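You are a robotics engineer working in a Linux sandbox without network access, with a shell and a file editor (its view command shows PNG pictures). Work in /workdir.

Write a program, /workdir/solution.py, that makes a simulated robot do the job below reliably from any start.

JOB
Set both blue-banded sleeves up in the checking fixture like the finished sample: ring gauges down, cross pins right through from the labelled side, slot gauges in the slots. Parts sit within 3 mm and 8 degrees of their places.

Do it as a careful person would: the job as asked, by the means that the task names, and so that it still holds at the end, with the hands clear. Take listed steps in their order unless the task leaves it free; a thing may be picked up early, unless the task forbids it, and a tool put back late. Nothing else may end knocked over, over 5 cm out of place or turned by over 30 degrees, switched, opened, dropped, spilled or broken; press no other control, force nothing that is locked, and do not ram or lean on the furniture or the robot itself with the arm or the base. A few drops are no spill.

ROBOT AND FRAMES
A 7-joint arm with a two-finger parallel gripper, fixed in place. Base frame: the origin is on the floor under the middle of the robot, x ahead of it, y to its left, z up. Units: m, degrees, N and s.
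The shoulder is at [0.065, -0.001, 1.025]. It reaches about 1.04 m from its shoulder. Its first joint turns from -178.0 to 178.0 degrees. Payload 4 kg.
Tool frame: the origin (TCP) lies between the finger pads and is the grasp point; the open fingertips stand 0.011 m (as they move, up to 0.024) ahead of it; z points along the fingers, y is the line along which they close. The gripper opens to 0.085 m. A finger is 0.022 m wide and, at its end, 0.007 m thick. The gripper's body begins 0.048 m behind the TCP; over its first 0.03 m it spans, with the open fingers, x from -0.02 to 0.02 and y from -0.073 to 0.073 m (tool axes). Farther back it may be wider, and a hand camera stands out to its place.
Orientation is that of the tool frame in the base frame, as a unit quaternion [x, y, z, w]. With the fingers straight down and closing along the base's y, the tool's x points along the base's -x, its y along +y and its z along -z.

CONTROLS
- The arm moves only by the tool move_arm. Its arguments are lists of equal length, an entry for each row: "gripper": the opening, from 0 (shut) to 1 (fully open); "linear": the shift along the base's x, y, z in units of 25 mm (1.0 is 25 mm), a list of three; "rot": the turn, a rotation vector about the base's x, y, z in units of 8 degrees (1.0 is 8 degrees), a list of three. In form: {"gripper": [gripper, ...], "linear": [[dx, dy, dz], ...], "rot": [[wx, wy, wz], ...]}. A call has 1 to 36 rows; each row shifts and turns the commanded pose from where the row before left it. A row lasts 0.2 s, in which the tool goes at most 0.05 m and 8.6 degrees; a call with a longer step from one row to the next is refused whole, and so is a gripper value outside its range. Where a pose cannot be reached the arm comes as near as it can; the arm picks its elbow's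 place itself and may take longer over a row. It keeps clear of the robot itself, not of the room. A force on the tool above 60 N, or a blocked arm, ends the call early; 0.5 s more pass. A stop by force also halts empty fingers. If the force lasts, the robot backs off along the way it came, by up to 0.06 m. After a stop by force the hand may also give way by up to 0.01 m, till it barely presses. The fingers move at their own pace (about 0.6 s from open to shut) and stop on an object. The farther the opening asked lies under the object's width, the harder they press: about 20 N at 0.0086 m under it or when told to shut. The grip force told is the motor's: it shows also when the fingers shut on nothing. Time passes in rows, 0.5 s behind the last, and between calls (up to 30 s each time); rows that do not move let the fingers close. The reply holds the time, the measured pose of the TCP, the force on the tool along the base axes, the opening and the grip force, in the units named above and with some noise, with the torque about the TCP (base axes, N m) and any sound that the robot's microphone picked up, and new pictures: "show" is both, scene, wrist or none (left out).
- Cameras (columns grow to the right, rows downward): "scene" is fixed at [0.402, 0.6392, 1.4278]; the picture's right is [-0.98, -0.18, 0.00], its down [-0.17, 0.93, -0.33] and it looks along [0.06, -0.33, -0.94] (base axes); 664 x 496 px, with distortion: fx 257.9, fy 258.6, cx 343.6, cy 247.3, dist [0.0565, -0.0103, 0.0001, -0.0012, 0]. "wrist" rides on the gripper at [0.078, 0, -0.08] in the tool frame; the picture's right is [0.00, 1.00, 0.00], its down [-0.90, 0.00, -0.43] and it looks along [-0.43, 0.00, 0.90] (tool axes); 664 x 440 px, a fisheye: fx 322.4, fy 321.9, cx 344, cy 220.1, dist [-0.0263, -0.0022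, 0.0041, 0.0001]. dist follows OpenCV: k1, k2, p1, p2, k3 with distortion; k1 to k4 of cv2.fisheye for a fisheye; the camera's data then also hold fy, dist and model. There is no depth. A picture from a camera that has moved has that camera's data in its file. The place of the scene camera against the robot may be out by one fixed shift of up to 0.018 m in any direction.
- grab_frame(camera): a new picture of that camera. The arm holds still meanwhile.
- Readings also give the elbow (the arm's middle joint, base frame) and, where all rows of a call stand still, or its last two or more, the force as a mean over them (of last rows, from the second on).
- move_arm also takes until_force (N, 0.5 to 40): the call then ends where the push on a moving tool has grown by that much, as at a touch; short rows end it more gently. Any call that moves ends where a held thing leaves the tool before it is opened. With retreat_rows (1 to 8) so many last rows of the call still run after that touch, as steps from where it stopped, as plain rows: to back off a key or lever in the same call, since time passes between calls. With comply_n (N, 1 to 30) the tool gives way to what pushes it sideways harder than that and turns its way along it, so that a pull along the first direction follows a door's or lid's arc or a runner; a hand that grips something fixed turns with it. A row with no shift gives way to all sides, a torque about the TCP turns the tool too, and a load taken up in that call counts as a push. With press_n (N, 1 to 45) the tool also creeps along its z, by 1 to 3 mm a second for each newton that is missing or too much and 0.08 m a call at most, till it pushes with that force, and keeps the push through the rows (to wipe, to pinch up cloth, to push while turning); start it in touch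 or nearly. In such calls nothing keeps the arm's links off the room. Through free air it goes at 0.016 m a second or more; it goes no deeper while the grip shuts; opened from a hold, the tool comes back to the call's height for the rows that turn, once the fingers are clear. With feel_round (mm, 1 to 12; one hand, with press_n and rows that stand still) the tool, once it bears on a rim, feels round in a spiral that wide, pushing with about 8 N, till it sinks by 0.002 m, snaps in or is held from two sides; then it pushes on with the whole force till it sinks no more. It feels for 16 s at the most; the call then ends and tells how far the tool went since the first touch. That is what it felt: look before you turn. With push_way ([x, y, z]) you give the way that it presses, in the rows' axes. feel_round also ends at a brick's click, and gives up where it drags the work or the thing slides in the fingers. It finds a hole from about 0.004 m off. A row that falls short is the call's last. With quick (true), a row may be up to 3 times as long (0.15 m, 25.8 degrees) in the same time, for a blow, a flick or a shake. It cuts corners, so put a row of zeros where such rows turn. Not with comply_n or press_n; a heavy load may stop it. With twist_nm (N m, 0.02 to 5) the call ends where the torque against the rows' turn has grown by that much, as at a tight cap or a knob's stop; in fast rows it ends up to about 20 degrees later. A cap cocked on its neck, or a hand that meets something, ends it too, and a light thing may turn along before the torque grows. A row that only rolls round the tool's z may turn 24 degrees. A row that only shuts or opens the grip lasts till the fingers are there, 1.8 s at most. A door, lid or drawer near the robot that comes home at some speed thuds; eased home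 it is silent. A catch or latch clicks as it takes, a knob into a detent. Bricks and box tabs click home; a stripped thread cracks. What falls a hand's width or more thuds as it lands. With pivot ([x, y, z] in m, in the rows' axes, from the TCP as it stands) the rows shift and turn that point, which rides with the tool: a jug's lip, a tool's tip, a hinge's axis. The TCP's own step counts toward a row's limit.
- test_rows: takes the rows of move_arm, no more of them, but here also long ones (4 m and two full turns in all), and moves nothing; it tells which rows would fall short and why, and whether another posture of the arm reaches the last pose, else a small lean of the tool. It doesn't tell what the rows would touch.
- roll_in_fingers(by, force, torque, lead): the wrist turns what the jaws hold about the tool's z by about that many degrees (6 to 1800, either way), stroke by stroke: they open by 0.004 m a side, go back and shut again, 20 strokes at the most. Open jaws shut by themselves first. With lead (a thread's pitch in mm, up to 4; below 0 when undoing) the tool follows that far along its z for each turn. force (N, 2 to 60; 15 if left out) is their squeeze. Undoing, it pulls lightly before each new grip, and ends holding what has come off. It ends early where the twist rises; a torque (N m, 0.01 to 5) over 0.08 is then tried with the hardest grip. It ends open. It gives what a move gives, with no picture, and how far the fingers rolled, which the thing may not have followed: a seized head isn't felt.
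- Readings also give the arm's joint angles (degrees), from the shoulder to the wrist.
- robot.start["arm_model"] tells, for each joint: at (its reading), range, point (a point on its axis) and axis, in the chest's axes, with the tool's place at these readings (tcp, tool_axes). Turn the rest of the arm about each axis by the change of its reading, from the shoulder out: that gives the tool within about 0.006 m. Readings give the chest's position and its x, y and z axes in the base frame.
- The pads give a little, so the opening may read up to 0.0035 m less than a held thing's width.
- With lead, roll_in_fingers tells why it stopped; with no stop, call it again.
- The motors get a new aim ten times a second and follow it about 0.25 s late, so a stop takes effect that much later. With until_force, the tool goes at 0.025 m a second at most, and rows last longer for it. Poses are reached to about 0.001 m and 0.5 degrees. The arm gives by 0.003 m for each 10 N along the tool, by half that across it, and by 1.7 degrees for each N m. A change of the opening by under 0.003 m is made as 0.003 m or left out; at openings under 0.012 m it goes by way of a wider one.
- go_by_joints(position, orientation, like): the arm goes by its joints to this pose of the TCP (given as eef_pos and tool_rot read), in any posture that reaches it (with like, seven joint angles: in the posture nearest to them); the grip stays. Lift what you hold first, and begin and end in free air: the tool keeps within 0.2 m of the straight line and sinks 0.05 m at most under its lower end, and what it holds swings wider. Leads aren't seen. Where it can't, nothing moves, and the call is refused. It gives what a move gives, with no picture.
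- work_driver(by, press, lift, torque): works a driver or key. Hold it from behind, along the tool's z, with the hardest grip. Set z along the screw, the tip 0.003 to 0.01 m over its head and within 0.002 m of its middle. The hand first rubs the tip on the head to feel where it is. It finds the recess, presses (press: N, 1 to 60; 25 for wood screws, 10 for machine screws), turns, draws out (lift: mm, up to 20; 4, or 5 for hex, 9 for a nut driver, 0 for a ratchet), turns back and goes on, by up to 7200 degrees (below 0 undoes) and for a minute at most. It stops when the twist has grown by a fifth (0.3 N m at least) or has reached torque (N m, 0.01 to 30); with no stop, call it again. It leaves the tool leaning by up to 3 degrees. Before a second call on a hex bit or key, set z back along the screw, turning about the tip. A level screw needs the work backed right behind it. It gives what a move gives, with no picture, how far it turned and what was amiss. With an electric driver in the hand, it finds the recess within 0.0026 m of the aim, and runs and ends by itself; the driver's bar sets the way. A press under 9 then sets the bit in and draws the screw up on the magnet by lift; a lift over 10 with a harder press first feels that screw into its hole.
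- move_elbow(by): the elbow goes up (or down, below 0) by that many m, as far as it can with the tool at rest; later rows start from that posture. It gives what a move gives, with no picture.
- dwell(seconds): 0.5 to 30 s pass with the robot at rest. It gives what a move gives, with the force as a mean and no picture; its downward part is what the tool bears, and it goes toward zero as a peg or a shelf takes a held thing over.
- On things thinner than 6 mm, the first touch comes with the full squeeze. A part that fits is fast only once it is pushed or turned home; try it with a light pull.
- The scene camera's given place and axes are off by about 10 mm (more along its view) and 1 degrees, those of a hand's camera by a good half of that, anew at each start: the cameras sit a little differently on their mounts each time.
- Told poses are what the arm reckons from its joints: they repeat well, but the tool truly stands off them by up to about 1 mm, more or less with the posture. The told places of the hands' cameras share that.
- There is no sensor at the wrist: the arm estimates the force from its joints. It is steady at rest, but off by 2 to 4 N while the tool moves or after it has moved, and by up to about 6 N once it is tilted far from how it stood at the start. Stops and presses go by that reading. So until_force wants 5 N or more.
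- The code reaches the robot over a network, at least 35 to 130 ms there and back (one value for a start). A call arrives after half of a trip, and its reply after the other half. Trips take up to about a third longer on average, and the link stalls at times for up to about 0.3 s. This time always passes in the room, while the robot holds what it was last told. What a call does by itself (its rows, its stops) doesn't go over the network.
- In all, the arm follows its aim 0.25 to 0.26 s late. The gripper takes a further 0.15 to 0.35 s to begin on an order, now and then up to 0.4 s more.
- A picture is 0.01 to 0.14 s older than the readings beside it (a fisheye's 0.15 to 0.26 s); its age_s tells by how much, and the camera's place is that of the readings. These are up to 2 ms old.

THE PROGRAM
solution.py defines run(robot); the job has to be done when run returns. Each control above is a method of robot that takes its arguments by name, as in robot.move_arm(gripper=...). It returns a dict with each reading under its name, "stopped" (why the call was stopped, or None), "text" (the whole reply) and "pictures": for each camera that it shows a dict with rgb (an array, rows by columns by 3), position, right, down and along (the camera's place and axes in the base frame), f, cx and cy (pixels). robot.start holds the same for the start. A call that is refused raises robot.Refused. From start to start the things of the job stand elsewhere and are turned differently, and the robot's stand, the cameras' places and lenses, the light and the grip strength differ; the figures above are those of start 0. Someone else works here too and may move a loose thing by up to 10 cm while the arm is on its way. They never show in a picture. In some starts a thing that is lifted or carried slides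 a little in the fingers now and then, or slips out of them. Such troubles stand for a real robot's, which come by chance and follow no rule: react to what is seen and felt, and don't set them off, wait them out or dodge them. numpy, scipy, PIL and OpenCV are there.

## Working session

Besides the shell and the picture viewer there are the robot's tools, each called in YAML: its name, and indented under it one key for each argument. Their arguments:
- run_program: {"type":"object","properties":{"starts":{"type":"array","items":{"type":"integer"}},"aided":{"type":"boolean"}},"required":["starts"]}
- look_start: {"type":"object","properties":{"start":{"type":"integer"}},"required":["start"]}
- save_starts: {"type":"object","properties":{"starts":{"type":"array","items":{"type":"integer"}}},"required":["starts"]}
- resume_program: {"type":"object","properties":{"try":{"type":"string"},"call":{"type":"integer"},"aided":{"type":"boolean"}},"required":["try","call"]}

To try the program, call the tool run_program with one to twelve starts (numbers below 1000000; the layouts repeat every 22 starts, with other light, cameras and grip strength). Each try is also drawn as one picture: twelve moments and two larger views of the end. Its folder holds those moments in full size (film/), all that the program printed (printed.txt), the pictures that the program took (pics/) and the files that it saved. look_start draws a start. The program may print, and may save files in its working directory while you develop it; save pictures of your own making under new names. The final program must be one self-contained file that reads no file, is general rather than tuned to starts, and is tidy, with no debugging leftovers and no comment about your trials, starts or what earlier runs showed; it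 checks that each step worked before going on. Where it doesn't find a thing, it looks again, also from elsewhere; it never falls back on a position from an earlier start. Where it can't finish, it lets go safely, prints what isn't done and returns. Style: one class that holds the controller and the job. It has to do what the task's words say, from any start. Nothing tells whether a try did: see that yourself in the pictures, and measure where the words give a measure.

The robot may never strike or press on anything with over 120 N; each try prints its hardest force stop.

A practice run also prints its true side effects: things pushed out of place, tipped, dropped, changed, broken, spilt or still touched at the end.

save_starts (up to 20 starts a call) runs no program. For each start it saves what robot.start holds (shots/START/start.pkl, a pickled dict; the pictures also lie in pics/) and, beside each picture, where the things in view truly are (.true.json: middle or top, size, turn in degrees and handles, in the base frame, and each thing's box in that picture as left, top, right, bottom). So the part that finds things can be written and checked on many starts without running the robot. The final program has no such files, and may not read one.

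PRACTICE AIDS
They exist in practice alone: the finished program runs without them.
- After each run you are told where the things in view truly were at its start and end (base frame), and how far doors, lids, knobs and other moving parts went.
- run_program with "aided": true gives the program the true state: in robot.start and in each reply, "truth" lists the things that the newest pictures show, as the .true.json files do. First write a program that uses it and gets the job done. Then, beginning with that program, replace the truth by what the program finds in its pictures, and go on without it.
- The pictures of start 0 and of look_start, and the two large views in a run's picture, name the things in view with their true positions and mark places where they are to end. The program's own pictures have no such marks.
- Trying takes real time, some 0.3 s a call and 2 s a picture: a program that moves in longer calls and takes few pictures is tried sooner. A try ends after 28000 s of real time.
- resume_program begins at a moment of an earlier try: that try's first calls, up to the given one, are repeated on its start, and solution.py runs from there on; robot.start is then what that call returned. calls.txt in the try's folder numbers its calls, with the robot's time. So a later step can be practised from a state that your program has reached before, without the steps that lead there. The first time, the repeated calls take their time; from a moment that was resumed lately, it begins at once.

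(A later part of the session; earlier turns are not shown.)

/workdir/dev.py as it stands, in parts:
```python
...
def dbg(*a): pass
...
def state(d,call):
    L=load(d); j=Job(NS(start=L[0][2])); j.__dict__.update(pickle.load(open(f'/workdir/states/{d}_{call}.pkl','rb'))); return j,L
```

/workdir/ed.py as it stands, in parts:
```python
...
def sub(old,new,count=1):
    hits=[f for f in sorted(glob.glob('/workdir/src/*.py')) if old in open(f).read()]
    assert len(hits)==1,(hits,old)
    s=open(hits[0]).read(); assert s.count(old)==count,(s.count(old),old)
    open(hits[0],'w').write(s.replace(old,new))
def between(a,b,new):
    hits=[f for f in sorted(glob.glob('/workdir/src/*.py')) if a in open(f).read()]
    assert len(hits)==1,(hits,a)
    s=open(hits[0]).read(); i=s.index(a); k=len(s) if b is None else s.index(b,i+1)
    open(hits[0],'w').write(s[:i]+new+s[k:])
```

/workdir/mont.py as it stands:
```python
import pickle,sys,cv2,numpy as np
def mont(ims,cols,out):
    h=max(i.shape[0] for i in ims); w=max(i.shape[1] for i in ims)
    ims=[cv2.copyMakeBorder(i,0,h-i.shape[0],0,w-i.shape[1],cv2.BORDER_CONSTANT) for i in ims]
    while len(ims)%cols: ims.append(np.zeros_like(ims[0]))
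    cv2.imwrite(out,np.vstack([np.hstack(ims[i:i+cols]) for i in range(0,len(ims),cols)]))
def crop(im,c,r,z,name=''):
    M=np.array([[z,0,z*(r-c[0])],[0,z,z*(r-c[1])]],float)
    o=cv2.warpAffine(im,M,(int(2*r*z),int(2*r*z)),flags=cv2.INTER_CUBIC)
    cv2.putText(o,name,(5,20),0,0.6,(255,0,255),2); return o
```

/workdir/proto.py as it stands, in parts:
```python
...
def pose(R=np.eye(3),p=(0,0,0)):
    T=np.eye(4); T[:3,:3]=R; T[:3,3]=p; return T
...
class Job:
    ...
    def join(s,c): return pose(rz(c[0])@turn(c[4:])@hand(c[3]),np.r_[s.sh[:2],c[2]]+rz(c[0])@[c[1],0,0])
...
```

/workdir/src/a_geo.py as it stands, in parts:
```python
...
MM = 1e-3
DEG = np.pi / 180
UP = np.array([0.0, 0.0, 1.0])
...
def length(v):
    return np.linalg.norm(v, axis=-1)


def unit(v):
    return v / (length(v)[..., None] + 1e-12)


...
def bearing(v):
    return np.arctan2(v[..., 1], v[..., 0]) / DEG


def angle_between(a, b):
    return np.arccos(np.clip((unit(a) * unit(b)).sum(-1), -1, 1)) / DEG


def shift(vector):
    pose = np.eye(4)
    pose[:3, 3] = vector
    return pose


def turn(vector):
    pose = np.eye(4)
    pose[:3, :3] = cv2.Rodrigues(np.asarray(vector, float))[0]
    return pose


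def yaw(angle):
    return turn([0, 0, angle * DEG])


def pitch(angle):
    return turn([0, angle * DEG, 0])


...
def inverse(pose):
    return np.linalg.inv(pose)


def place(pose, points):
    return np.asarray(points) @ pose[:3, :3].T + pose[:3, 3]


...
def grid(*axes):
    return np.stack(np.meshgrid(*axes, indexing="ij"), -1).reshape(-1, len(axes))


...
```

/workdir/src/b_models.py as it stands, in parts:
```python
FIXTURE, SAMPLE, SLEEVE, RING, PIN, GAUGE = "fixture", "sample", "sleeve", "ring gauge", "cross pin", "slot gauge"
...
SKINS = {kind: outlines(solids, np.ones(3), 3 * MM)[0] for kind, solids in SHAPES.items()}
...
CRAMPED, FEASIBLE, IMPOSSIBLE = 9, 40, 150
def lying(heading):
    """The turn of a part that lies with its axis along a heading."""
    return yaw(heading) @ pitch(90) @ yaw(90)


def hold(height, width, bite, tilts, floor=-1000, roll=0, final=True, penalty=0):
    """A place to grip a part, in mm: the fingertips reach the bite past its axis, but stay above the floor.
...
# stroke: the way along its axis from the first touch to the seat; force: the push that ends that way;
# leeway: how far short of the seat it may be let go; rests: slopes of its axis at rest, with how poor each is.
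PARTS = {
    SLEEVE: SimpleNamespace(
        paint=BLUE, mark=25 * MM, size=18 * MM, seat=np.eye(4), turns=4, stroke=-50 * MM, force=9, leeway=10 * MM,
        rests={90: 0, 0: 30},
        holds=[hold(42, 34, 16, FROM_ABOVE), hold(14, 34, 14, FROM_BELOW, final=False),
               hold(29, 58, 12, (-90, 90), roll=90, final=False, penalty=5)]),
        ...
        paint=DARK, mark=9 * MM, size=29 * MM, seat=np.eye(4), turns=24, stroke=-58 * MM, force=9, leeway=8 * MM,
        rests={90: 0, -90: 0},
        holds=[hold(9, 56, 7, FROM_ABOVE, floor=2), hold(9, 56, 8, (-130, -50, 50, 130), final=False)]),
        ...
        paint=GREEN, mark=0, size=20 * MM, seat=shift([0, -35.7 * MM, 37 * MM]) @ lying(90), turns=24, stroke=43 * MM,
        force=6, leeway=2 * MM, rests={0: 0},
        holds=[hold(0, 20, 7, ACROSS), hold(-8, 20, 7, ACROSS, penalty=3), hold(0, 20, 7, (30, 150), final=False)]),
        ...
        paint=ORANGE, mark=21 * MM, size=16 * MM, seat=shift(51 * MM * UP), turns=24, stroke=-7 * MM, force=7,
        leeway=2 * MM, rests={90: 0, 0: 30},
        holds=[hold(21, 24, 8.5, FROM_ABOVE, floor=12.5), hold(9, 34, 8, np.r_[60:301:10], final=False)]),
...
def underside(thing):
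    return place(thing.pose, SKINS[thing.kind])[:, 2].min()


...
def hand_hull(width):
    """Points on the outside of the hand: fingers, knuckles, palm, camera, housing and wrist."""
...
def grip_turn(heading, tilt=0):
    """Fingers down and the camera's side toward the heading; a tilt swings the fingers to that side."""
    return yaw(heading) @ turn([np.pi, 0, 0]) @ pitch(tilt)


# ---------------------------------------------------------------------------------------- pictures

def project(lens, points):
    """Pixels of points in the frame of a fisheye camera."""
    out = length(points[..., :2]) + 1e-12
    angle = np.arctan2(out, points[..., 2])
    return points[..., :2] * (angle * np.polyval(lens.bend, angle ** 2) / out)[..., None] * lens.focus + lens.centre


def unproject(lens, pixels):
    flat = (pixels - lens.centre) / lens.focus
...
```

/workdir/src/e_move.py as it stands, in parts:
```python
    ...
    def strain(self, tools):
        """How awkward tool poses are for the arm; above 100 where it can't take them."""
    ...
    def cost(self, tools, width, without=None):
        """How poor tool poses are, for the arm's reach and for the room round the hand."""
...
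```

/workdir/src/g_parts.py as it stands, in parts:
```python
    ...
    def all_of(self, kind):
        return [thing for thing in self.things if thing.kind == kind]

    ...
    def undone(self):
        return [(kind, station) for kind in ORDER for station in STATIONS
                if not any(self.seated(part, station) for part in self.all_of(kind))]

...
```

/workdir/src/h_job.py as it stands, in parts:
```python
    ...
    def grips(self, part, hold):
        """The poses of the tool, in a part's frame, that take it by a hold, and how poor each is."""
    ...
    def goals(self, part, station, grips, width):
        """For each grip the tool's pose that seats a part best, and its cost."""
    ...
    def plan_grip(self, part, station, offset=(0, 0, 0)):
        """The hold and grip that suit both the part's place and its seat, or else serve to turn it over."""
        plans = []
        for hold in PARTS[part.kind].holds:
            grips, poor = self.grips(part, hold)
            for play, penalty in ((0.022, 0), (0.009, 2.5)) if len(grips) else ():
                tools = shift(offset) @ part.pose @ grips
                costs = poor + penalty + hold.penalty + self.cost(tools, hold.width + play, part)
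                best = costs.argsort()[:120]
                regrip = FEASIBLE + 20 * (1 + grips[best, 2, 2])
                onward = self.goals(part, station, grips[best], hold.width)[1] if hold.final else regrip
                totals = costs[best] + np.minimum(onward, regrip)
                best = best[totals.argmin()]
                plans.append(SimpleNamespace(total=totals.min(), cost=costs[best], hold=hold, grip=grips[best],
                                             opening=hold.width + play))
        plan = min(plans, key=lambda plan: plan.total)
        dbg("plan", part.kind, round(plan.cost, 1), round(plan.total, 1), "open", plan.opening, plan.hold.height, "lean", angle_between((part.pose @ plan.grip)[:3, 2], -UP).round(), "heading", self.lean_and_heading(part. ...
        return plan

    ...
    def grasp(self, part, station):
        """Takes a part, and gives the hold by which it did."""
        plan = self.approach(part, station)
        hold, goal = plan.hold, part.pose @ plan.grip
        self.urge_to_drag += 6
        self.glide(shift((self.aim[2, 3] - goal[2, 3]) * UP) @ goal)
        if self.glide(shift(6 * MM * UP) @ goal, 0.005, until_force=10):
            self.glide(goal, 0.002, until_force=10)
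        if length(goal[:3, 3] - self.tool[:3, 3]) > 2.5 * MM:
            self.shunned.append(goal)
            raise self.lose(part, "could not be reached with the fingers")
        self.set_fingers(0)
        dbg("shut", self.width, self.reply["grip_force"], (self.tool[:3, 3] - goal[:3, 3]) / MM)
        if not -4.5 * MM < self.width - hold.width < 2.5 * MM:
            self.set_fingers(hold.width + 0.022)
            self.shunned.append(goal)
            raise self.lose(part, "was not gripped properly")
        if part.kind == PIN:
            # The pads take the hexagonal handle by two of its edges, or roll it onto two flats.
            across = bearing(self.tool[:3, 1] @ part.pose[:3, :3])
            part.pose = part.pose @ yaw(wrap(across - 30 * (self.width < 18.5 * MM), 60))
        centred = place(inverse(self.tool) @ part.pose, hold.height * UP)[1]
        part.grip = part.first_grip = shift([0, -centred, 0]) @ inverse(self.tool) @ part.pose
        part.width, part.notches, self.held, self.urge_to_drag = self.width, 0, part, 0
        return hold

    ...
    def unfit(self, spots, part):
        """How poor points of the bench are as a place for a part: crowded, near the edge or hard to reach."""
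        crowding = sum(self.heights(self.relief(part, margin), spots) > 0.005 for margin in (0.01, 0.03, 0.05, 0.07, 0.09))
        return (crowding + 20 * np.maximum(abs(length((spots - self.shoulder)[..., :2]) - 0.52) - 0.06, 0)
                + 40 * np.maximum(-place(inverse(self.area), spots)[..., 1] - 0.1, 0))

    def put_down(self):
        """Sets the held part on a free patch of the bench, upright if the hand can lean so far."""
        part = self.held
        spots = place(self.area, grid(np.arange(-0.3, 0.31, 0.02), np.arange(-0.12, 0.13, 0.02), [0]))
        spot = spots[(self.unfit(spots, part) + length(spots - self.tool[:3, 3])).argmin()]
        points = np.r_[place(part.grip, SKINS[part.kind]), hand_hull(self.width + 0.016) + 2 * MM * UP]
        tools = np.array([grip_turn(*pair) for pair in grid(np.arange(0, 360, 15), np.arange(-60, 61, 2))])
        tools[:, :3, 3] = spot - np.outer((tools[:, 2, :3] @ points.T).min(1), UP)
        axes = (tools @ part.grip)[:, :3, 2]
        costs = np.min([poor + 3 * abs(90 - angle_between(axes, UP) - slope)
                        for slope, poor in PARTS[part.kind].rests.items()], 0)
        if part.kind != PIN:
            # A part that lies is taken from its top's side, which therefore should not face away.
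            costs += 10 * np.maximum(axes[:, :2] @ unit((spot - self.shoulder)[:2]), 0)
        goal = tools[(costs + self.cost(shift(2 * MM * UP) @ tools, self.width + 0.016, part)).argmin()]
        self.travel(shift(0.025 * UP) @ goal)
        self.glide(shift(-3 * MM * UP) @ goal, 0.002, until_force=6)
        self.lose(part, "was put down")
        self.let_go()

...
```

```bash
cd /workdir && cat src/g_parts.py; cat dev.py rec.py x_drop.py x_resume.py build.sh d.sh e.sh ed.py; ls states
```

```text
    # ----------------------------------------------------------------------------------- the parts

    def all_of(self, kind):
        return [thing for thing in self.things if thing.kind == kind]

    def on_fixture(self, part):
        above = underside(part) > self.bench + 8 * MM
        return above and (abs(place(inverse(self.fixture.pose), mark_of(part))[:2]) < (0.11, 0.06)).all()

    def claimed(self, kind, point):
        """Whether a point belongs to a part that is known already, or to the finished sample."""
        return (any(length(point - mark_of(other)) < PARTS[kind].size for other in self.all_of(kind))
                or any(length((point - sample.pose[:3, 3])[:2]) < 0.045 for sample in self.all_of(SAMPLE)))

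    def search(self, kind, views, ways, guesses=()):
        """Adds the parts of a kind that the views show: as they stand on the bench, or lying any way."""
        finds = [self.recognise(kind, point, views, any_way) for any_way in ways
                 for point in [*self.spots(kind, views, any_way), *guesses] if not self.claimed(kind, point)]
        for part in sorted(filter(None, finds), key=lambda part: -part.score):
            rests = abs(underside(part) - self.bench) < 5 * MM or self.on_fixture(part)
            wanted = len(self.all_of(kind)) < (1 if kind == SAMPLE else 2) and not self.claimed(kind, mark_of(part))
            dbg("find", kind, part.pose[:3, 3] / MM, part.pose[:3, 2], np.array([part.support, part.likeness]), rests, wanted)
            refuted = any(length(point - mark_of(part)) < 0.025 for point in self.refuted)
            # Little of a standing sleeve's band shows from above.
            if rests and wanted and part.support > 0.5 and part.score > 1.08 - 0.16 * (kind == SLEEVE) + 0.2 * refuted:
                if kind == RING and part.pose[2, 2] < 0:
                    part.pose = part.pose @ about(PARTS[RING].mark * UP, pitch(180))
                self.things.append(part)
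                self.doubtful |= kind != SAMPLE and self.engaged(part)

    def sweep(self, frame, offsets):
        """Pictures from a row of places along a frame's x."""
        return [self.look_at(frame @ shift([x, 0.01, 0]), (0, -0.05, 0.33)) for x in offsets]

    def look_round(self, point):
        """Pictures of the bench under a point, from its left, its front and its right."""
        frame = shift((point - self.area[:3, 3]) * [1, 1, 0]) @ self.area
        return [self.look_at(frame, eye) for eye in ((-0.15, 0.05, 0.3), (0, -0.1, 0.3), (0.15, 0.05, 0.3))]

    def hunting_views(self, guesses):
        """Sets of pictures: round the places where a part may be, then over the whole bench."""
        for point in guesses:
            yield self.look_round(point)
        for y, angle, half, count in ((0.03, 0, 0.4, 7), (0.17, 0, 0.33, 6), (-0.08, 0, 0.5, 8), (0.08, 20, 0.3, 6)):
            yield self.sweep(self.area @ shift([0, y, 0]) @ yaw(angle), np.linspace(-half, half, count))

    def hunt(self, kind):
        """Looks for one more part of a kind."""
        known, guesses = len(self.all_of(kind)), self.last_seen.pop(kind, [])
        for views in self.hunting_views(guesses):
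            self.search(SAMPLE, views, [False] * (not self.all_of(SAMPLE)))
            self.search(kind, views, [False, True], guesses)
            if len(self.all_of(kind)) > known:
                return
        raise Hopeless(f"a {kind} was not found")

    def lose(self, part, why):
        """Forgets a part's pose, and gives the mishap to raise."""
        self.things = [other for other in self.things if other is not part]
        self.last_seen[part.kind] = [mark_of(part)]
        return Mishap(f"a {part.kind} {why}")

    def seat(self, kind, station):
        return self.fixture.pose @ shift([STATIONS[station], 0, PLATE_TOP]) @ PARTS[kind].seat

    def way_in(self, kind, station):
        return self.seat(kind, station)[:3, 2] * np.sign(PARTS[kind].stroke)

    def shortfall(self, part, station):
        """How far a part still has to go along its way in; infinite unless it is on that way."""
        own, stroke = inverse(self.seat(part.kind, station)) @ part.pose, PARTS[part.kind].stroke
        short = -own[2, 3] * np.sign(stroke)
        entered = -4 * MM < short < abs(stroke) - 1.5 * MM
        return short if entered and length(own[:2, 3]) < 3.5 * MM and angle_between(own[:3, 2], UP) < 8 else np.inf

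    def engaged(self, part):
        return any(np.isfinite(self.shortfall(part, station)) for station in STATIONS)

    def seated(self, part, station, leeway=2 * MM):
        askew = abs(wrap(bearing(part.pose[:3, 0]) - bearing(self.fixture.pose[:3, 0]), 90)) * (part.kind == SLEEVE)
        return self.shortfall(part, station) < leeway and askew < 5.5

    def undone(self):
        return [(kind, station) for kind in ORDER for station in STATIONS
                if not any(self.seated(part, station) for part in self.all_of(kind))]

    def next_part(self, kind, station):
        """The nearest part of a kind that is not in its place yet."""
        free = [part for part in self.all_of(kind) if not any(self.seated(part, other) for other in STATIONS)]
        return min(free, key=lambda part: length(part.pose[:3, 3] - self.seat(kind, station)[:3, 3]))

    def inspect(self, part, views):
        """Measures a part on the fixture afresh."""
        self.best_fit(part, [part.pose], views, by((0.7, 0.7, 3), (1, 1, 0)), axes=part.pose[:3, :3], presumed=1)
        if part.kind == SLEEVE:
            part.pose = part.pose @ yaw(sum(self.notches(part, view) for view in views).argmax())
        dbg("inspect", part.kind, np.array([part.support, part.likeness]), [(s, gap(np.eye(4), inverse(self.seat(part.kind, s)) @ part.pose) / ([MM] * 3 + [DEG] * 3)) for s in STATIONS if np.isfinite(self.shortfall(part, s))])
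        if not plausible(part):
            raise self.lose(part, "is not where it was put")
import glob,pickle,sys,time,os
exec(''.join(open(f).read() for f in sorted(glob.glob('/workdir/src/*.py'))).replace('if calibrate:','if np.any(calibrate):'))
from mont import *
np.set_printoptions(suppress=True,precision=2,linewidth=200)
def dbg(*a): pass
NS=SimpleNamespace
KIND={'checking fixture':FIXTURE,'blue-banded sleeve':SLEEVE,'ring gauge':RING,'cross pin':PIN,'slot gauge':GAUGE}
def load(d):
    return pickle.load(open(glob.glob(f'/workdir/runs/{d}/log.pkl')[0],'rb'))
def true_pose(u):
    k=KIND[u['name']]; c=np.array(u['centre'],float); T=yaw(u['yaw'])
    if k==PIN: return shift(c+[0,0,.00066 if c[2]<.744 else 0])@T@turn([-np.pi/2,0,0])@shift([0,0,-.022])
    return shift(c-[0,0,u['size'][2]/2 if c[2]>.769 else c[2]-.735])@T
def true_things(T): return [NS(kind=KIND[u['name']],pose=true_pose(u)) for u in T if u['name'] in KIND]
def getview(j,o):
    j.read(o); v=j.new_view(); v.rgb=o['pictures']['wrist']['rgb']; v.truth=o.get('truth'); return v
def draw(j,v,things,r=None,size=330,name='',found=True,c3=None):
    cam=v.tool@j.mount; c3=things[0].pose[:3,3] if c3 is None else c3; c=project(v.lens,place(inverse(cam),c3))
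    if r is None: r=0.065*322/length(c3-cam[:3,3])
    z=size/2/r; M=np.array([[z,0,z*(r-c[0])],[0,z,z*(r-c[1])]],float)
    o=cv2.warpAffine(np.clip(v.image[:,:,::-1]*200,0,255).astype(np.uint8),M,(size,size),flags=cv2.INTER_CUBIC)
    for t in things:
        e=find_edges(v,cam,t.pose,SHAPES[t.kind],j.surroundings(t,v),2)
        for p in (e.pixels-c+r)*z: cv2.circle(o,(int(p[0]*16),int(p[1]*16)),12,(255,0,255),-1,cv2.LINE_AA,4)
    cv2.putText(o,str(name),(5,18),0,0.5,(0,0,255),1); return o
def flat(t): return np.array([20*MM,20*MM,0,0,0,0.5 if t.kind in(FIXTURE,PIN) else 0])
def views_of(d,calls,mount=None,bench=0.735):
    L=load(d); j=Job(NS(start=L[0][2])); j.bench=bench
    V=[getview(j,L[i][2]) for i in calls]
    return j,V,L
def replay(d,upto=None,quiet=True):
    """Runs the present code on the logged replies while its calls match in number."""
    L=load(d)
    class R:
        start=L[0][2]; Refused=KeyError; i=0
        def move_arm(s,**kw):
            s.i+=1
            if s.i>(upto or len(L)-1): raise StopIteration
            return L[s.i][2]
    j=Job(R()); j.all=[]; nv=j.new_view
    def new_view():
        v=nv(); v.call=j.robot.i; j.all.append(v); return v
    j.new_view=new_view
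    try: j.run()
    except StopIteration: pass
    return j,L
def state(d,call):
    L=load(d); j=Job(NS(start=L[0][2])); j.__dict__.update(pickle.load(open(f'/workdir/states/{d}_{call}.pkl','rb'))); return j,L


# ---- development trailer
import pickle as _pk, traceback as _tb, builtins as _bi
class _Rec:
    def __init__(s,r): s._r=r; s.start=r.start; s.Refused=r.Refused; s.log=[('start',{},r.start)]
    def __getattr__(s,n):
        f=getattr(s._r,n)
        def g(**kw):
            o=f(**kw); s.log.append((n,kw,o)); return o
        return g
np.set_printoptions(suppress=True,precision=2,linewidth=200,legacy='1.25')
_run=run
def run(robot):
    global dbg
    r=_Rec(robot); f=open('dbg.txt','w')
    def dbg(*a): _bi.print('[%d %.0fs]'%(len(r.log)-1,r.log[-1][2].get('time_s',0)),*a,file=f,flush=True)
    try: _run(r)
    except Exception: _tb.print_exc(); _tb.print_exc(file=f)
    finally: _pk.dump(r.log,open('log.pkl','wb'))


class Dropper(Job):
    """Development only: lets parts fall on the way, and forgets where the fixture is."""
    def line_up(self, station, doubt):
        kind = self.held.kind
        if (kind, station) not in self.met:
            self.met.add((kind, station))
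            r = self.rng.random()
            if r < 0.6:
                back = shift(0.045 * (kind == PIN) * UP - self.way_in(kind, station) * (abs(PARTS[kind].stroke) + 0.022))
                goal = shift(np.r_[self.rng.normal(0, 0.015, 2), 0.02]) @ back @ self.goal(station)
                path = self.path_to(goal)
                path = path[:int(len(path) * self.rng.uniform(0.45, 1.0)) + 1]
                self.follow(path)
                self.glide(about(self.aim[:3, 3], turn(np.r_[self.rng.normal(0, 0.2, 2), 0])) @ self.aim)
                part, self.held = self.held, None
                dbg("DROP", kind, place(inverse(self.fixture.pose), mark_of(part)) / MM)
                self.set_fingers(self.width + 0.02)
                raise self.lose(part, "was dropped by the harness")
            if r > 0.8 and not self.forgot:
                self.forgot = True
                move = shift(np.r_[circle(24)[self.rng.integers(24)] * self.rng.uniform(0.02, 0.1), 0]) @ about(self.fixture.pose[:3, 3], yaw(self.rng.uniform(-20, 20)))
                dbg("FORGET", gap(self.fixture.pose, move @ self.fixture.pose) / ([MM] * 3 + [DEG] * 3))
                for thing in [t for t in self.things if t is self.fixture or (t is not self.held and self.on_fixture(t))]:
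                    thing.pose = move @ thing.pose
        return super().line_up(station, doubt)


def run(robot):
    job = Dropper(robot)
    job.rng, job.met, job.forgot = np.random.default_rng(int(robot.start["pictures"]["wrist"]["f"] * 1000) + 1), set(), False
    import builtins
    global print
    print = lambda *a: builtins.print(*a) if not a[0].startswith("Trouble") else None
    job.run()

def run(robot):
    import pickle
    d,call=open('/workdir/resume.txt').read().split()[:2]; steps_=int(open('/workdir/resume.txt').read().split()[2])
    j=Job(SimpleNamespace(start=pickle.load(open(f'/workdir/runs/{d}/log.pkl','rb'))[0][2]))
    j.__dict__.update(pickle.load(open(f'/workdir/states/{d}_{call}.pkl','rb')))
    j.robot=robot; j.read(robot.start)
    for _ in range(steps_):
        try:
            if j.step(): break
        except Mishap as m: print(m); dbg('TROUBLE',m)
    print(j.undone())
#!/bin/bash
cd /workdir; cat src/*.py > solution.py; cat "$@" rec.py >> solution.py
#!/bin/bash
# d.sh RUN : short form of dbg.txt
cat /workdir/runs/$1/dbg.txt | grep -v -E "twist|track|look|find.*False|\] cal|plate|label" | sed -e 's/stopped in row \([0-9]*\).*got/r\1/' -e 's/array//' -e 's/\(\.[0-9][0-9][0-9][0-9]\)[0-9]*/\1/g' -e 's/  */ /g' | cut -c1-150
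#!/bin/bash
# e.sh RUN from to : dbg lines of these calls
awk -v a=$2 -v b=$3 '{n=substr($1,2)+0; if(n>=a && n<=b) print}' /workdir/runs/$1/dbg.txt | grep -v -E "twist|track|look|find.*False|\] cal|plate|label|find.*\[0\.[0-4][0-9]* " | sed -e 's/stopped in row \([0-9]*\).*got/r\1/' -e 's/array//' -e 's/\(\.[0-9][0-9][0-9]\)[0-9]*/\1/g' -e 's/  */ /g' -e 's/ [0-9]*s\]/]/' | cut -c1-140
import glob
def sub(old,new,count=1):
    hits=[f for f in sorted(glob.glob('/workdir/src/*.py')) if old in open(f).read()]
    assert len(hits)==1,(hits,old)
    s=open(hits[0]).read(); assert s.count(old)==count,(s.count(old),old)
    open(hits[0],'w').write(s.replace(old,new))
def between(a,b,new):
    hits=[f for f in sorted(glob.glob('/workdir/src/*.py')) if a in open(f).read()]
    assert len(hits)==1,(hits,a)
    s=open(hits[0]).read(); i=s.index(a); k=len(s) if b is None else s.index(b,i+1)
    open(hits[0],'w').write(s[:i]+new+s[k:])
012_start11_130.pkl
012_start13_135.pkl
012_start13_137.pkl
012_start13_272.pkl
012_start13_279.pkl
012_start13_36.pkl
012_start13_47.pkl
018_start14_22.pkl
018_start14_257.pkl
018_start14_57.pkl
018_start14_68.pkl
020_start22_172.pkl
020_start22_302.pkl
020_start25_393.pkl
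020_start25_44.pkl
020_start25_508.pkl
020_start32_342.pkl
```

```bash
cd /workdir && python - <<'EOF'
from ed import *
sub('''# leeway: how far short of the seat it may be let go; rests: slopes of its axis at rest, with how poor each is.''',
'''# leeway: how far short of the seat it may be let go; rests: slopes of its axis at rest, with how poor each is;
# rocking: from how many degrees off a rest it safely settles into it.''')
sub('''        rests={90: 0, 0: 30},
        holds=[hold(42''','''        rests={90: 0, 0: 30}, rocking=14,
        holds=[hold(42''')
sub('''rests={90: 0, -90: 0},''','''rests={90: 0, -90: 0}, rocking=35,''')
sub('''rests={0: 0},''','''rests={0: 0}, rocking=15,''')
sub('''leeway=2 * MM, rests={90: 0, 0: 30},''','''leeway=2 * MM, rests={90: 0, 0: 30}, rocking=22,''')
sub('''    return yaw(heading) @ turn([np.pi, 0, 0]) @ pitch(tilt)
''','''    return yaw(heading) @ turn([np.pi, 0, 0]) @ pitch(tilt)


def landings(kind, grips, width, tilts):
    """For each grip and tilt of the hand: the TCP's height when a part is set down, and how poorly it then lands."""
    ups = np.array([grip_turn(0, tilt)[2, :3] for tilt in tilts])
    own_ups = ups @ np.swapaxes(grips[:, :3, :3], 1, 2)
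    part_depth = (own_ups * grips[:, None, :3, 3]).sum(-1) - (own_ups @ SKINS[kind].T).min(-1)
    height = np.maximum(part_depth, 2 * MM - (ups @ hand_hull(width).T).min(-1))
    slopes = 90 - angle_between(own_ups, UP)
    poor = np.min([poor + 30 * ((slopes - slope) / PARTS[kind].rocking) ** 2 for slope, poor in PARTS[kind].rests.items()], 0)
    return height, poor + 2 * (height - part_depth) / MM
''')
sub('''                regrip = FEASIBLE + 20 * (1 + grips[best, 2, 2])
                onward = self.goals(part, station, grips[best], hold.width)[1] if hold.final else regrip
                totals = costs[best] + np.minimum(onward, regrip)
''','''                regrip = FEASIBLE + 10 + landings(part.kind, grips[best], hold.width, np.arange(-50, 51, 5))[1].min(1)
                onward = self.goals(part, station, grips[best], hold.width)[1] if hold.final else regrip
                totals = costs[best] + np.where(onward < FEASIBLE, onward, regrip)
''')
between('''        points = np.r_[place(part.grip, SKINS[part.kind]), hand_hull(self.width + 0.016) + 2 * MM * UP]''','''        self.travel(shift(0.025 * UP) @ goal)''',
'''        tilts, opening = np.arange(-60, 61, 2), self.width + 0.016
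        (heights,), (poor,) = landings(part.kind, inverse(part.grip)[None], opening, tilts)
        tools = np.array([[shift(spot + height * UP) @ grip_turn(heading, tilt) for height, tilt in zip(heights, tilts)]
                          for heading in range(0, 360, 15)])
        costs = poor + self.cost(shift(2 * MM * UP) @ tools, opening, part)
        if part.kind != PIN:
            # A part that lies is taken from its top's side, which therefore should not face away.
            costs += 10 * np.maximum((tools @ part.grip)[..., :2, 2] @ unit((spot - self.shoulder)[:2]), 0)
        goal = tools.reshape(-1, 4, 4)[costs.argmin()]
        dbg("put down", costs.min(), tilts[costs.min(0).argmin()], poor[costs.min(0).argmin()], "slope", 90 - angle_between((goal @ part.grip)[:3, 2], UP))
''')
EOF
cat > t_turn.py <<'EOF'
from dev import *
import dev
dev.dbg=lambda *a: None
j,L=state('018_start14',57)
print([ (t.kind, (t.pose[:3,3]*1000).round()) for t in j.things], j.undone())
class Stop(Exception): pass
def sim(kind,slope,heading,pos):
    part=j.all_of(kind)[0]; keep=part.pose
    part.pose=shift(pos)@lying(heading)@turn([-slope*DEG,0,0]) if abs(slope)<89 else shift(pos)@pitch(90-slope)
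    out=[]
    for n in range(4):
        part.pose=shift((j.bench-underside(part))*UP)@part.pose
        j.held=None
        plan=j.plan_grip(part,'left')
        s=90-angle_between(part.pose[:3,2],UP)
        out.append(f'slope {s:.0f} h{plan.hold.height*1000:.0f} c{plan.cost:.0f} t{plan.total:.0f}')
        if plan.total-plan.cost<FEASIBLE: out.append('SEAT'); break
        j.tool=j.aim=part.pose@plan.grip; j.width=plan.hold.width; part.grip=inverse(plan.grip); j.held=part
        def travel(g): j.goal_=shift(-0.025*UP)@g; raise Stop
        j.travel=travel
        try: j.put_down()
        except Stop: pass
        part.pose=j.goal_@part.grip
        s=90-angle_between(part.pose[:3,2],UP); out.append(f'-> {s:.0f} drop {(underside(part)-j.bench)*1000:.0f}')
        h=bearing(part.pose[:3,2])
        if s>55: part.pose=shift(part.pose[:3,3])
        elif s<-55: part.pose=shift(part.pose[:3,3])@pitch(180)
        else: part.pose=shift(part.pose[:3,3])@lying(h)@turn([(13 if kind==GAUGE else 0)*DEG,0,0])
    part.pose=keep; j.held=None
    print(kind,slope,heading,' | '.join(out))
pos=place(j.area,[0.0,-0.22,0])
print(pos)
for kind,slope in ((GAUGE,-13),(GAUGE,-90),(GAUGE,44),(SLEEVE,0),(SLEEVE,-90),(RING,0)):
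    for heading in (0,90,180,270) if abs(slope)<89 else (0,):
        sim(kind,slope,heading,pos)
EOF
time python t_turn.py
```

```text
[('fixture', array([551., 156., 736.])), ('sample', array([303., 432., 736.])), ('sleeve', array([586., 120., 753.])), ('sleeve', array([516., 191., 752.])), ('ring gauge', array([711.,  91., 736.])), ('ring gauge', array([695., 273., 736.])), ('cross pin', array([667., -51., 744.])), ('cross pin', array([431., 105., 744.])), ('slot gauge', array([741., -62., 736.])), ('slot gauge', array([287., 221., 736.]))] [('ring gauge', 'left'), ('ring gauge', 'right'), ('cross pin', 'left'), ('cross pin', 'right'), ('slot gauge', 'left'), ('slot gauge', 'right')]
[ 0.4  -0.    0.74]
slot gauge -13 0 slope -13 h21 c14 t66 | -> 84 drop -0 | slope 90 h21 c0 t0 | SEAT
slot gauge -13 90 slope -13 h21 c11 t62 | -> 84 drop -0 | slope 90 h21 c0 t0 | SEAT
slot gauge -13 180 slope -13 h9 c0 t80 | -> 0 drop -0 | slope -13 h9 c0 t80 | -> 0 drop -0 | slope -13 h9 c0 t80 | -> 0 drop -0 | slope -13 h9 c0 t80 | -> 0 drop -0
slot gauge -13 270 slope -13 h21 c11 t62 | -> 84 drop -0 | slope 90 h21 c0 t0 | SEAT
slot gauge -90 0 slope -90 h9 c4 t84 | -> -2 drop -0 | slope -13 h21 c12 t64 | -> 84 drop -0 | slope 90 h21 c0 t0 | SEAT
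slot gauge 44 0 slope 44 h21 c4 t5 | SEAT
slot gauge 44 90 slope 44 h21 c4 t5 | SEAT
slot gauge 44 180 slope 44 h21 c3 t55 | -> 84 drop -0 | slope 90 h21 c0 t0 | SEAT
slot gauge 44 270 slope 44 h21 c4 t5 | SEAT
sleeve 0 0 slope 0 h42 c3 t13 | SEAT
sleeve 0 90 slope 0 h42 c9 t14 | SEAT
sleeve 0 180 slope 0 h14 c3 t84 | -> -0 drop -0 | slope 0 h14 c3 t84 | -> -0 drop -0 | slope 0 h14 c3 t84 | -> -0 drop -0 | slope 0 h14 c3 t84 | -> -0 drop -0
sleeve 0 270 slope 0 h42 c9 t14 | SEAT
sleeve -90 0 slope -90 h14 c4 t88 | -> -2 drop -0 | slope 0 h42 c8 t14 | SEAT
ring gauge 0 0 slope 0 h9 c14 t17 | SEAT
ring gauge 0 90 slope 0 h9 c11 t13 | SEAT
ring gauge 0 180 slope 0 h9 c4 t60 | -> -78 drop -0 | slope -90 h9 c211 t262 | -> -86 drop -0 | slope -90 h9 c211 t262 | -> -86 drop -0 | slope -90 h9 c211 t262 | -> -86 drop -0
ring gauge 0 270 slope 0 h9 c11 t13 | SEAT
real	1m1.591s
user	1m0.299s
sys	0m1.425s
```

```bash
cd /workdir && python - <<'EOF'
from ed import *
sub('''            # A part that lies is taken from its top's side, which therefore should not face away.
            costs += 10 * np.maximum((tools @ part.grip)[..., :2, 2] @ unit((spot - self.shoulder)[:2]), 0)
''','''            # A part that lies is taken from its top's side, which is easiest when it lies across the arm.
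            costs += 10 * abs((tools @ part.grip)[..., :2, 2] @ unit((spot - self.shoulder)[:2]))
''')
EOF
sed -i 's/elif s<-55: part.pose=shift(part.pose\[:3,3\])@pitch(180)/elif s<-55: part.pose=shift(part.pose[:3,3])@pitch(180*(kind!=RING))/' t_turn.py
cat >> t_turn.py <<'EOF'
pos=place(j.area,[0.1,0.15,0])
print(pos)
for kind,slope in ((GAUGE,-13),(SLEEVE,0),(PIN,0),(PIN,30)):
    for heading in (0,90,180,270) if abs(slope)<89 else (0,):
        sim(kind,slope,heading,pos)
EOF
time python t_turn.py
```

```text
[('fixture', array([551., 156., 736.])), ('sample', array([303., 432., 736.])), ('sleeve', array([586., 120., 753.])), ('sleeve', array([516., 191., 752.])), ('ring gauge', array([711.,  91., 736.])), ('ring gauge', array([695., 273., 736.])), ('cross pin', array([667., -51., 744.])), ('cross pin', array([431., 105., 744.])), ('slot gauge', array([741., -62., 736.])), ('slot gauge', array([287., 221., 736.]))] [('ring gauge', 'left'), ('ring gauge', 'right'), ('cross pin', 'left'), ('cross pin', 'right'), ('slot gauge', 'left'), ('slot gauge', 'right')]
[ 0.4  -0.    0.74]
slot gauge -13 0 slope -13 h21 c14 t66 | -> 84 drop -0 | slope 90 h21 c0 t0 | SEAT
slot gauge -13 90 slope -13 h21 c11 t62 | -> 84 drop -0 | slope 90 h21 c0 t0 | SEAT
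slot gauge -13 180 slope -13 h9 c0 t80 | -> 0 drop -0 | slope -13 h9 c1 t81 | -> 0 drop -0 | slope -13 h9 c1 t81 | -> 0 drop -0 | slope -13 h9 c1 t81 | -> 0 drop -0
slot gauge -13 270 slope -13 h21 c11 t62 | -> 84 drop -0 | slope 90 h21 c0 t0 | SEAT
slot gauge -90 0 slope -90 h9 c4 t84 | -> -2 drop -0 | slope -13 h9 c1 t81 | -> 0 drop -0 | slope -13 h9 c1 t81 | -> 0 drop -0 | slope -13 h21 c25 t76 | -> 84 drop -0
slot gauge 44 0 slope 44 h21 c4 t5 | SEAT
slot gauge 44 90 slope 44 h21 c4 t5 | SEAT
slot gauge 44 180 slope 44 h21 c3 t55 | -> 84 drop -0 | slope 90 h21 c0 t0 | SEAT
slot gauge 44 270 slope 44 h21 c4 t5 | SEAT
sleeve 0 0 slope 0 h42 c3 t13 | SEAT
sleeve 0 90 slope 0 h42 c9 t14 | SEAT
sleeve 0 180 slope 0 h14 c3 t84 | -> -0 drop -0 | slope 0 h42 c15 t26 | SEAT
sleeve 0 270 slope 0 h42 c9 t14 | SEAT
sleeve -90 0 slope -90 h14 c4 t88 | -> -2 drop -0 | slope 0 h42 c31 t40 | SEAT
ring gauge 0 0 slope 0 h9 c14 t17 | SEAT
ring gauge 0 90 slope 0 h9 c11 t13 | SEAT
ring gauge 0 180 slope 0 h9 c4 t60 | -> -78 drop -0 | slope 90 h9 c0 t0 | SEAT
ring gauge 0 270 slope 0 h9 c11 t13 | SEAT
[0.73 0.19 0.74]
slot gauge -13 0 slope -13 h9 c12 t92 | -> 0 drop -0 | slope -13 h21 c13 t64 | -> 84 drop -0 | slope 90 h21 c0 t0 | SEAT
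slot gauge -13 90 slope -13 h9 c4 t84 | -> -2 drop -0 | slope -13 h21 c22 t73 | -> 84 drop -0 | slope 90 h21 c0 t0 | SEAT
slot gauge -13 180 slope -13 h9 c9 t89 | -> 0 drop -0 | slope -13 h21 c13 t64 | -> 84 drop -0 | slope 90 h21 c0 t0 | SEAT
slot gauge -13 270 slope -13 h21 c18 t70 | -> 89 drop -0 | slope 90 h21 c0 t1 | SEAT
sleeve 0 0 slope 0 h29 c27 t107 | -> 0 drop -0 | slope 0 h42 c7 t16 | SEAT
sleeve 0 90 slope 0 h42 c62 t72 | SEAT
sleeve 0 180 slope 0 h42 c24 t34 | SEAT
sleeve 0 270 slope 0 h42 c8 t17 | SEAT
cross pin 0 0 slope 0 h0 c47 t48 | SEAT
cross pin 0 90 slope 0 h0 c33 t38 | SEAT
cross pin 0 180 slope 0 h0 c14 t15 | SEAT
cross pin 0 270 slope 0 h0 c4 t5 | SEAT
cross pin 30 0 slope 30 h0 c30 t32 | SEAT
cross pin 30 90 slope 30 h0 c6 t7 | SEAT
cross pin 30 180 slope 30 h0 c23 t25 | SEAT
cross pin 30 270 slope 30 h0 c29 t31 | SEAT
real	1m40.163s
user	1m38.949s
sys	0m1.361s
```

```bash
cd /workdir && cat > t_turn2.py <<'EOF'
from dev import *
j,L=state('018_start14',57)
part=j.all_of(GAUGE)[0]
spots = place(j.area, grid(np.arange(-0.3, 0.31, 0.02), np.arange(-0.12, 0.13, 0.02), [0]))
pos=place(j.area,[0.0,-0.22,0])
u=j.unfit(spots, part) + length(spots - pos)
spot=spots[u.argmin()]; print(spot,u.min(),length((spot-j.shoulder)[:2]),bearing(spot-j.shoulder))
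for heading in range(0,360,30):
    part.pose=shift(spot)@lying(heading)@turn([13*DEG,0,0])
    part.pose=shift((j.bench-underside(part))*UP)@part.pose
    hold=PARTS[GAUGE].holds[0]
    grips,poor=j.grips(part,hold)
    tools=part.pose@grips
    c=j.cost(tools,hold.width+0.009,part); s=j.strain(tools)
    la=landings(GAUGE,grips,hold.width,np.arange(-50,51,5))[1].min(1)
    t=poor+c+la; b=t.argmin()
    print(heading,round(t[b],1),'poor',poor[b].round(1),'cost',c[b].round(1),'strain',s[b].round(1),'land',la[b].round(1),'lean',angle_between(tools[b,:3,2],-UP).round(),'camup',tools[b,2,0].round(2))
EOF
python t_turn2.py
```

```text
[0.42 0.31 0.74] 0.31240998703626627 0.47876287782344895 40.50454159970493
0 224.3 poor 208.4 cost 9.8 strain 9.8 land 6.2 lean 50.0 camup 0.72
30 232.7 poor 204.9 cost 3.0 strain 2.7 land 24.8 lean 33.0 camup -0.54
60 273.1 poor 204.2 cost 54.9 strain 8.5 land 13.9 lean 38.0 camup -0.62
90 95.3 poor 3.0 cost 90.8 strain 44.4 land 1.5 lean 53.0 camup 0.8
120 58.5 poor 3.0 cost 54.0 strain 7.6 land 1.5 lean 53.0 camup 0.8
150 58.3 poor 3.0 cost 53.8 strain 7.4 land 1.5 lean 53.0 camup 0.8
180 32.4 poor 2.6 cost 28.2 strain 28.2 land 1.5 lean 58.0 camup 0.85
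210 234.0 poor 3.0 cost 229.5 strain 226.8 land 1.5 lean 53.0 camup 0.8
240 231.4 poor 3.0 cost 226.9 strain 226.9 land 1.5 lean 53.0 camup 0.8
270 31.8 poor 3.0 cost 27.3 strain 27.3 land 1.5 lean 53.0 camup 0.8
300 22.9 poor 3.0 cost 18.4 strain 7.5 land 1.5 lean 53.0 camup 0.8
330 12.4 poor 3.0 cost 7.9 strain 7.9 land 1.5 lean 53.0 camup 0.8
```

```bash
cd /workdir && python - <<'EOF'
from ed import *
between('''            # A part that lies is taken from its top's side, which is easiest''','''        goal = tools.reshape(-1, 4, 4)[costs.argmin()]''',
'''            # A part that lies is next taken from its top's side, so the hand needs room to lean there.
            axes = (tools @ part.grip)[..., :3, 2]
            takes = np.array([shift(spot + 0.02 * UP) @ grip_turn(heading, 50) for heading in bearing(-axes).ravel()])
            costs += 20 * np.tanh(self.cost(takes, opening, part).reshape(costs.shape) / 40) * (abs(axes[..., 2]) < 0.5)
''')
EOF
time python t_turn.py
```

```text
[('fixture', array([551., 156., 736.])), ('sample', array([303., 432., 736.])), ('sleeve', array([586., 120., 753.])), ('sleeve', array([516., 191., 752.])), ('ring gauge', array([711.,  91., 736.])), ('ring gauge', array([695., 273., 736.])), ('cross pin', array([667., -51., 744.])), ('cross pin', array([431., 105., 744.])), ('slot gauge', array([741., -62., 736.])), ('slot gauge', array([287., 221., 736.]))] [('ring gauge', 'left'), ('ring gauge', 'right'), ('cross pin', 'left'), ('cross pin', 'right'), ('slot gauge', 'left'), ('slot gauge', 'right')]
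[ 0.4  -0.    0.74]
slot gauge -13 0 slope -13 h21 c14 t66 | -> 84 drop -0 | slope 90 h21 c0 t0 | SEAT
slot gauge -13 90 slope -13 h21 c11 t62 | -> 84 drop -0 | slope 90 h21 c0 t0 | SEAT
slot gauge -13 180 slope -13 h9 c0 t80 | -> 0 drop -0 | slope -13 h9 c0 t80 | -> 0 drop -0 | slope -13 h9 c0 t80 | -> 0 drop -0 | slope -13 h9 c0 t80 | -> 0 drop -0
slot gauge -13 270 slope -13 h21 c11 t62 | -> 84 drop -0 | slope 90 h21 c0 t0 | SEAT
slot gauge -90 0 slope -90 h9 c4 t84 | -> -2 drop -0 | slope -13 h21 c12 t64 | -> 84 drop -0 | slope 90 h21 c0 t0 | SEAT
slot gauge 44 0 slope 44 h21 c4 t5 | SEAT
slot gauge 44 90 slope 44 h21 c4 t5 | SEAT
slot gauge 44 180 slope 44 h21 c3 t55 | -> 84 drop -0 | slope 90 h21 c0 t0 | SEAT
slot gauge 44 270 slope 44 h21 c4 t5 | SEAT
sleeve 0 0 slope 0 h42 c3 t13 | SEAT
sleeve 0 90 slope 0 h42 c9 t14 | SEAT
sleeve 0 180 slope 0 h14 c3 t84 | -> -0 drop -0 | slope 0 h14 c3 t84 | -> -0 drop -0 | slope 0 h14 c3 t84 | -> -0 drop -0 | slope 0 h14 c3 t84 | -> -0 drop -0
sleeve 0 270 slope 0 h42 c9 t14 | SEAT
sleeve -90 0 slope -90 h14 c4 t88 | -> -2 drop -0 | slope 0 h42 c8 t14 | SEAT
ring gauge 0 0 slope 0 h9 c14 t17 | SEAT
ring gauge 0 90 slope 0 h9 c11 t13 | SEAT
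ring gauge 0 180 slope 0 h9 c4 t60 | -> -80 drop -0 | slope 90 h9 c0 t0 | SEAT
ring gauge 0 270 slope 0 h9 c11 t13 | SEAT
[0.73 0.19 0.74]
slot gauge -13 0 slope -13 h9 c12 t92 | -> 0 drop -0 | slope -13 h9 c0 t80 | -> 0 drop -0 | slope -13 h9 c0 t80 | -> 0 drop -0 | slope -13 h9 c0 t80 | -> 0 drop -0
slot gauge -13 90 slope -13 h9 c4 t84 | -> -2 drop -0 | slope -13 h9 c1 t81 | -> 0 drop -0 | slope -13 h9 c0 t80 | -> 0 drop -0 | slope -13 h9 c0 t80 | -> 0 drop -0
slot gauge -13 180 slope -13 h9 c9 t89 | -> 70 drop 4 | slope 90 h21 c0 t0 | SEAT
slot gauge -13 270 slope -13 h21 c18 t70 | -> 89 drop -0 | slope 90 h21 c0 t1 | SEAT
sleeve 0 0 slope 0 h29 c27 t107 | -> -0 drop -0 | slope 0 h42 c9 t14 | SEAT
sleeve 0 90 slope 0 h42 c62 t72 | SEAT
sleeve 0 180 slope 0 h42 c24 t34 | SEAT
sleeve 0 270 slope 0 h42 c8 t17 | SEAT
cross pin 0 0 slope 0 h0 c47 t48 | SEAT
cross pin 0 90 slope 0 h0 c33 t38 | SEAT
cross pin 0 180 slope 0 h0 c14 t15 | SEAT
cross pin 0 270 slope 0 h0 c4 t5 | SEAT
cross pin 30 0 slope 30 h0 c30 t32 | SEAT
cross pin 30 90 slope 30 h0 c6 t7 | SEAT
cross pin 30 180 slope 30 h0 c23 t25 | SEAT
cross pin 30 270 slope 30 h0 c29 t31 | SEAT
real	1m44.046s
user	1m43.013s
sys	0m1.212s
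```

```bash
cd /workdir && python - <<'EOF'
from ed import *
sub('grip_turn(heading, 50) for heading in bearing(-axes)','grip_turn(heading, 56) for heading in bearing(-axes)')
sub('np.arange(-50, 51, 5))[1].min(1)','np.arange(-55, 56, 5))[1].min(1)')
sub('rocking=22','rocking=26')
sub('''        self.travel(shift(0.025 * UP) @ goal)
''','''        self.shunned.append(goal)
        self.travel(shift(0.025 * UP) @ goal)
''')
EOF
sed -i 's/    out=\[\]/    out=[]; j.shunned=[]/' t_turn.py
time python t_turn.py | tail -n +2 | cut -c1-220
```

```text
[ 0.4  -0.    0.74]
slot gauge -13 0 slope -13 h21 c14 t65 | -> 84 drop -0 | slope 90 h21 c0 t1 | SEAT
slot gauge -13 90 slope -13 h21 c11 t62 | -> 84 drop -0 | slope 90 h21 c0 t1 | SEAT
slot gauge -13 180 slope -13 h9 c0 t80 | -> 0 drop -0 | slope -13 h9 c4 t84 | -> 0 drop -0 | slope -13 h9 c11 t75 | -> 76 drop 1 | slope 90 h21 c1 t2 | SEAT
slot gauge -13 270 slope -13 h21 c11 t62 | -> 84 drop -0 | slope 90 h21 c0 t1 | SEAT
slot gauge -90 0 slope -90 h9 c2 t83 | -> -2 drop -0 | slope -13 h21 c10 t61 | -> 84 drop -0 | slope 90 h21 c0 t1 | SEAT
slot gauge 44 0 slope 44 h21 c4 t5 | SEAT
slot gauge 44 90 slope 44 h21 c4 t5 | SEAT
slot gauge 44 180 slope 44 h21 c3 t54 | -> 84 drop -0 | slope 90 h21 c0 t1 | SEAT
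slot gauge 44 270 slope 44 h21 c4 t5 | SEAT
sleeve 0 0 slope 0 h42 c3 t13 | SEAT
sleeve 0 90 slope 0 h42 c9 t14 | SEAT
sleeve 0 180 slope 0 h14 c3 t84 | -> -0 drop -0 | slope 0 h29 c6 t86 | -> -0 drop -0 | slope 0 h42 c3 t14 | SEAT
sleeve 0 270 slope 0 h42 c9 t14 | SEAT
sleeve -90 0 slope -90 h14 c2 t86 | -> -2 drop -0 | slope 0 h42 c8 t14 | SEAT
ring gauge 0 0 slope 0 h9 c14 t17 | SEAT
ring gauge 0 90 slope 0 h9 c11 t13 | SEAT
ring gauge 0 180 slope 0 h9 c4 t60 | -> -80 drop -0 | slope 90 h9 c0 t0 | SEAT
ring gauge 0 270 slope 0 h9 c11 t13 | SEAT
[0.73 0.19 0.74]
slot gauge -13 0 slope -13 h9 c12 t92 | -> 0 drop -0 | slope -13 h9 c3 t83 | -> -2 drop -0 | slope -13 h9 c3 t83 | -> 0 drop -0 | slope -13 h21 c11 t62 | -> 84 drop -0
slot gauge -13 90 slope -13 h9 c4 t84 | -> -2 drop -0 | slope -13 h9 c1 t81 | -> -2 drop -0 | slope -13 h9 c3 t83 | -> 0 drop -0 | slope -13 h21 c11 t62 | -> 84 drop -0
slot gauge -13 180 slope -13 h9 c9 t89 | -> 68 drop 2 | slope 90 h21 c0 t1 | SEAT
slot gauge -13 270 slope -13 h21 c18 t69 | -> 87 drop -0 | slope 90 h21 c0 t1 | SEAT
sleeve 0 0 slope 0 h29 c27 t107 | -> -0 drop -0 | slope 0 h42 c9 t14 | SEAT
sleeve 0 90 slope 0 h42 c62 t72 | SEAT
sleeve 0 180 slope 0 h42 c24 t34 | SEAT
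sleeve 0 270 slope 0 h42 c8 t17 | SEAT
cross pin 0 0 slope 0 h0 c47 t48 | SEAT
cross pin 0 90 slope 0 h0 c33 t38 | SEAT
cross pin 0 180 slope 0 h0 c14 t15 | SEAT
cross pin 0 270 slope 0 h0 c4 t5 | SEAT
cross pin 30 0 slope 30 h0 c30 t32 | SEAT
cross pin 30 90 slope 30 h0 c6 t7 | SEAT
cross pin 30 180 slope 30 h0 c23 t25 | SEAT
cross pin 30 270 slope 30 h0 c29 t31 | SEAT
real	1m23.076s
user	1m22.076s
sys	0m1.173s
```

```bash
cd /workdir && cat > t_turn3.py <<'EOF'
from dev import *
j,L=state('018_start14',57)
class Stop(Exception): pass
part=j.all_of(GAUGE)[0]
pos=place(j.area,[0.0,-0.22,0])
part.pose=shift(pos)@lying(180)@turn([13*DEG,0,0]); part.pose=shift((j.bench-underside(part))*UP)@part.pose
plan=j.plan_grip(part,'left')
j.tool=j.aim=part.pose@plan.grip; j.width=plan.hold.width; part.grip=inverse(plan.grip); j.held=part
def travel(g): j.goal_=shift(-0.025*UP)@g; raise Stop
j.travel=travel
try: j.put_down()
except Stop: pass
P=j.goal_@part.grip; print(P[:3,3],bearing(P[:3,2]),j.goal_[:3,3])
j.shunned=[]
spot=j.goal_[:3,3]*[1,1,0]+j.bench*UP
print([round(float(j.cost((shift(spot+0.02*UP)@grip_turn(h+180,56))[None],0.05,part)[0])) for h in range(0,360,30)])
j.held=None
for heading in range(0,360,30):
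    part.pose=shift(spot)@lying(heading)@turn([13*DEG,0,0])@shift(-9*MM*UP)
    part.pose=shift((j.bench-underside(part))*UP)@part.pose
    hold=PARTS[GAUGE].holds[0]
    grips,poor=j.grips(part,hold)
    tools=part.pose@grips
    c=j.cost(tools,hold.width+0.009,part); s=j.strain(tools)
    la=landings(GAUGE,grips,hold.width,np.arange(-55,56,5))[1].min(1)
    t=poor+c+la; b=t.argmin()
    print(heading,round(t[b],1),'poor',poor[b].round(1),'cost',c[b].round(1),'strain',s[b].round(1),'land',la[b].round(1),'lean',angle_between(tools[b,:3,2],-UP).round(),'camup',tools[b,2,0].round(2))
EOF
python t_turn3.py
```

```text
[0.43 0.31 0.75] -150.0 [0.42 0.31 0.77]
[359, 616, 657, 259, 253, 253, 228, 427, 428, 228, 218, 219]
0 218.6 poor 209.3 cost 4.9 strain 4.3 land 4.4 lean 41.0 camup -0.6
30 217.9 poor 204.9 cost 3.0 strain 2.7 land 10.0 lean 33.0 camup -0.54
60 261.0 poor 204.2 cost 52.3 strain 5.9 land 4.4 lean 38.0 camup -0.62
90 65.5 poor 3.0 cost 61.4 strain 15.0 land 1.1 lean 53.0 camup 0.8
120 58.1 poor 3.0 cost 54.0 strain 7.6 land 1.1 lean 53.0 camup 0.8
150 57.9 poor 3.0 cost 53.8 strain 7.4 land 1.1 lean 53.0 camup 0.8
180 31.2 poor 3.0 cost 27.2 strain 27.2 land 1.1 lean 53.0 camup 0.8
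210 239.6 poor 3.0 cost 235.6 strain 226.8 land 1.1 lean 53.0 camup 0.8
240 231.0 poor 3.0 cost 226.9 strain 226.9 land 1.1 lean 53.0 camup 0.8
270 31.3 poor 3.0 cost 27.3 strain 27.3 land 1.1 lean 53.0 camup 0.8
300 23.0 poor 3.0 cost 19.0 strain 7.5 land 1.1 lean 53.0 camup 0.8
330 13.7 poor 3.0 cost 9.7 strain 7.8 land 1.1 lean 53.0 camup 0.8
```

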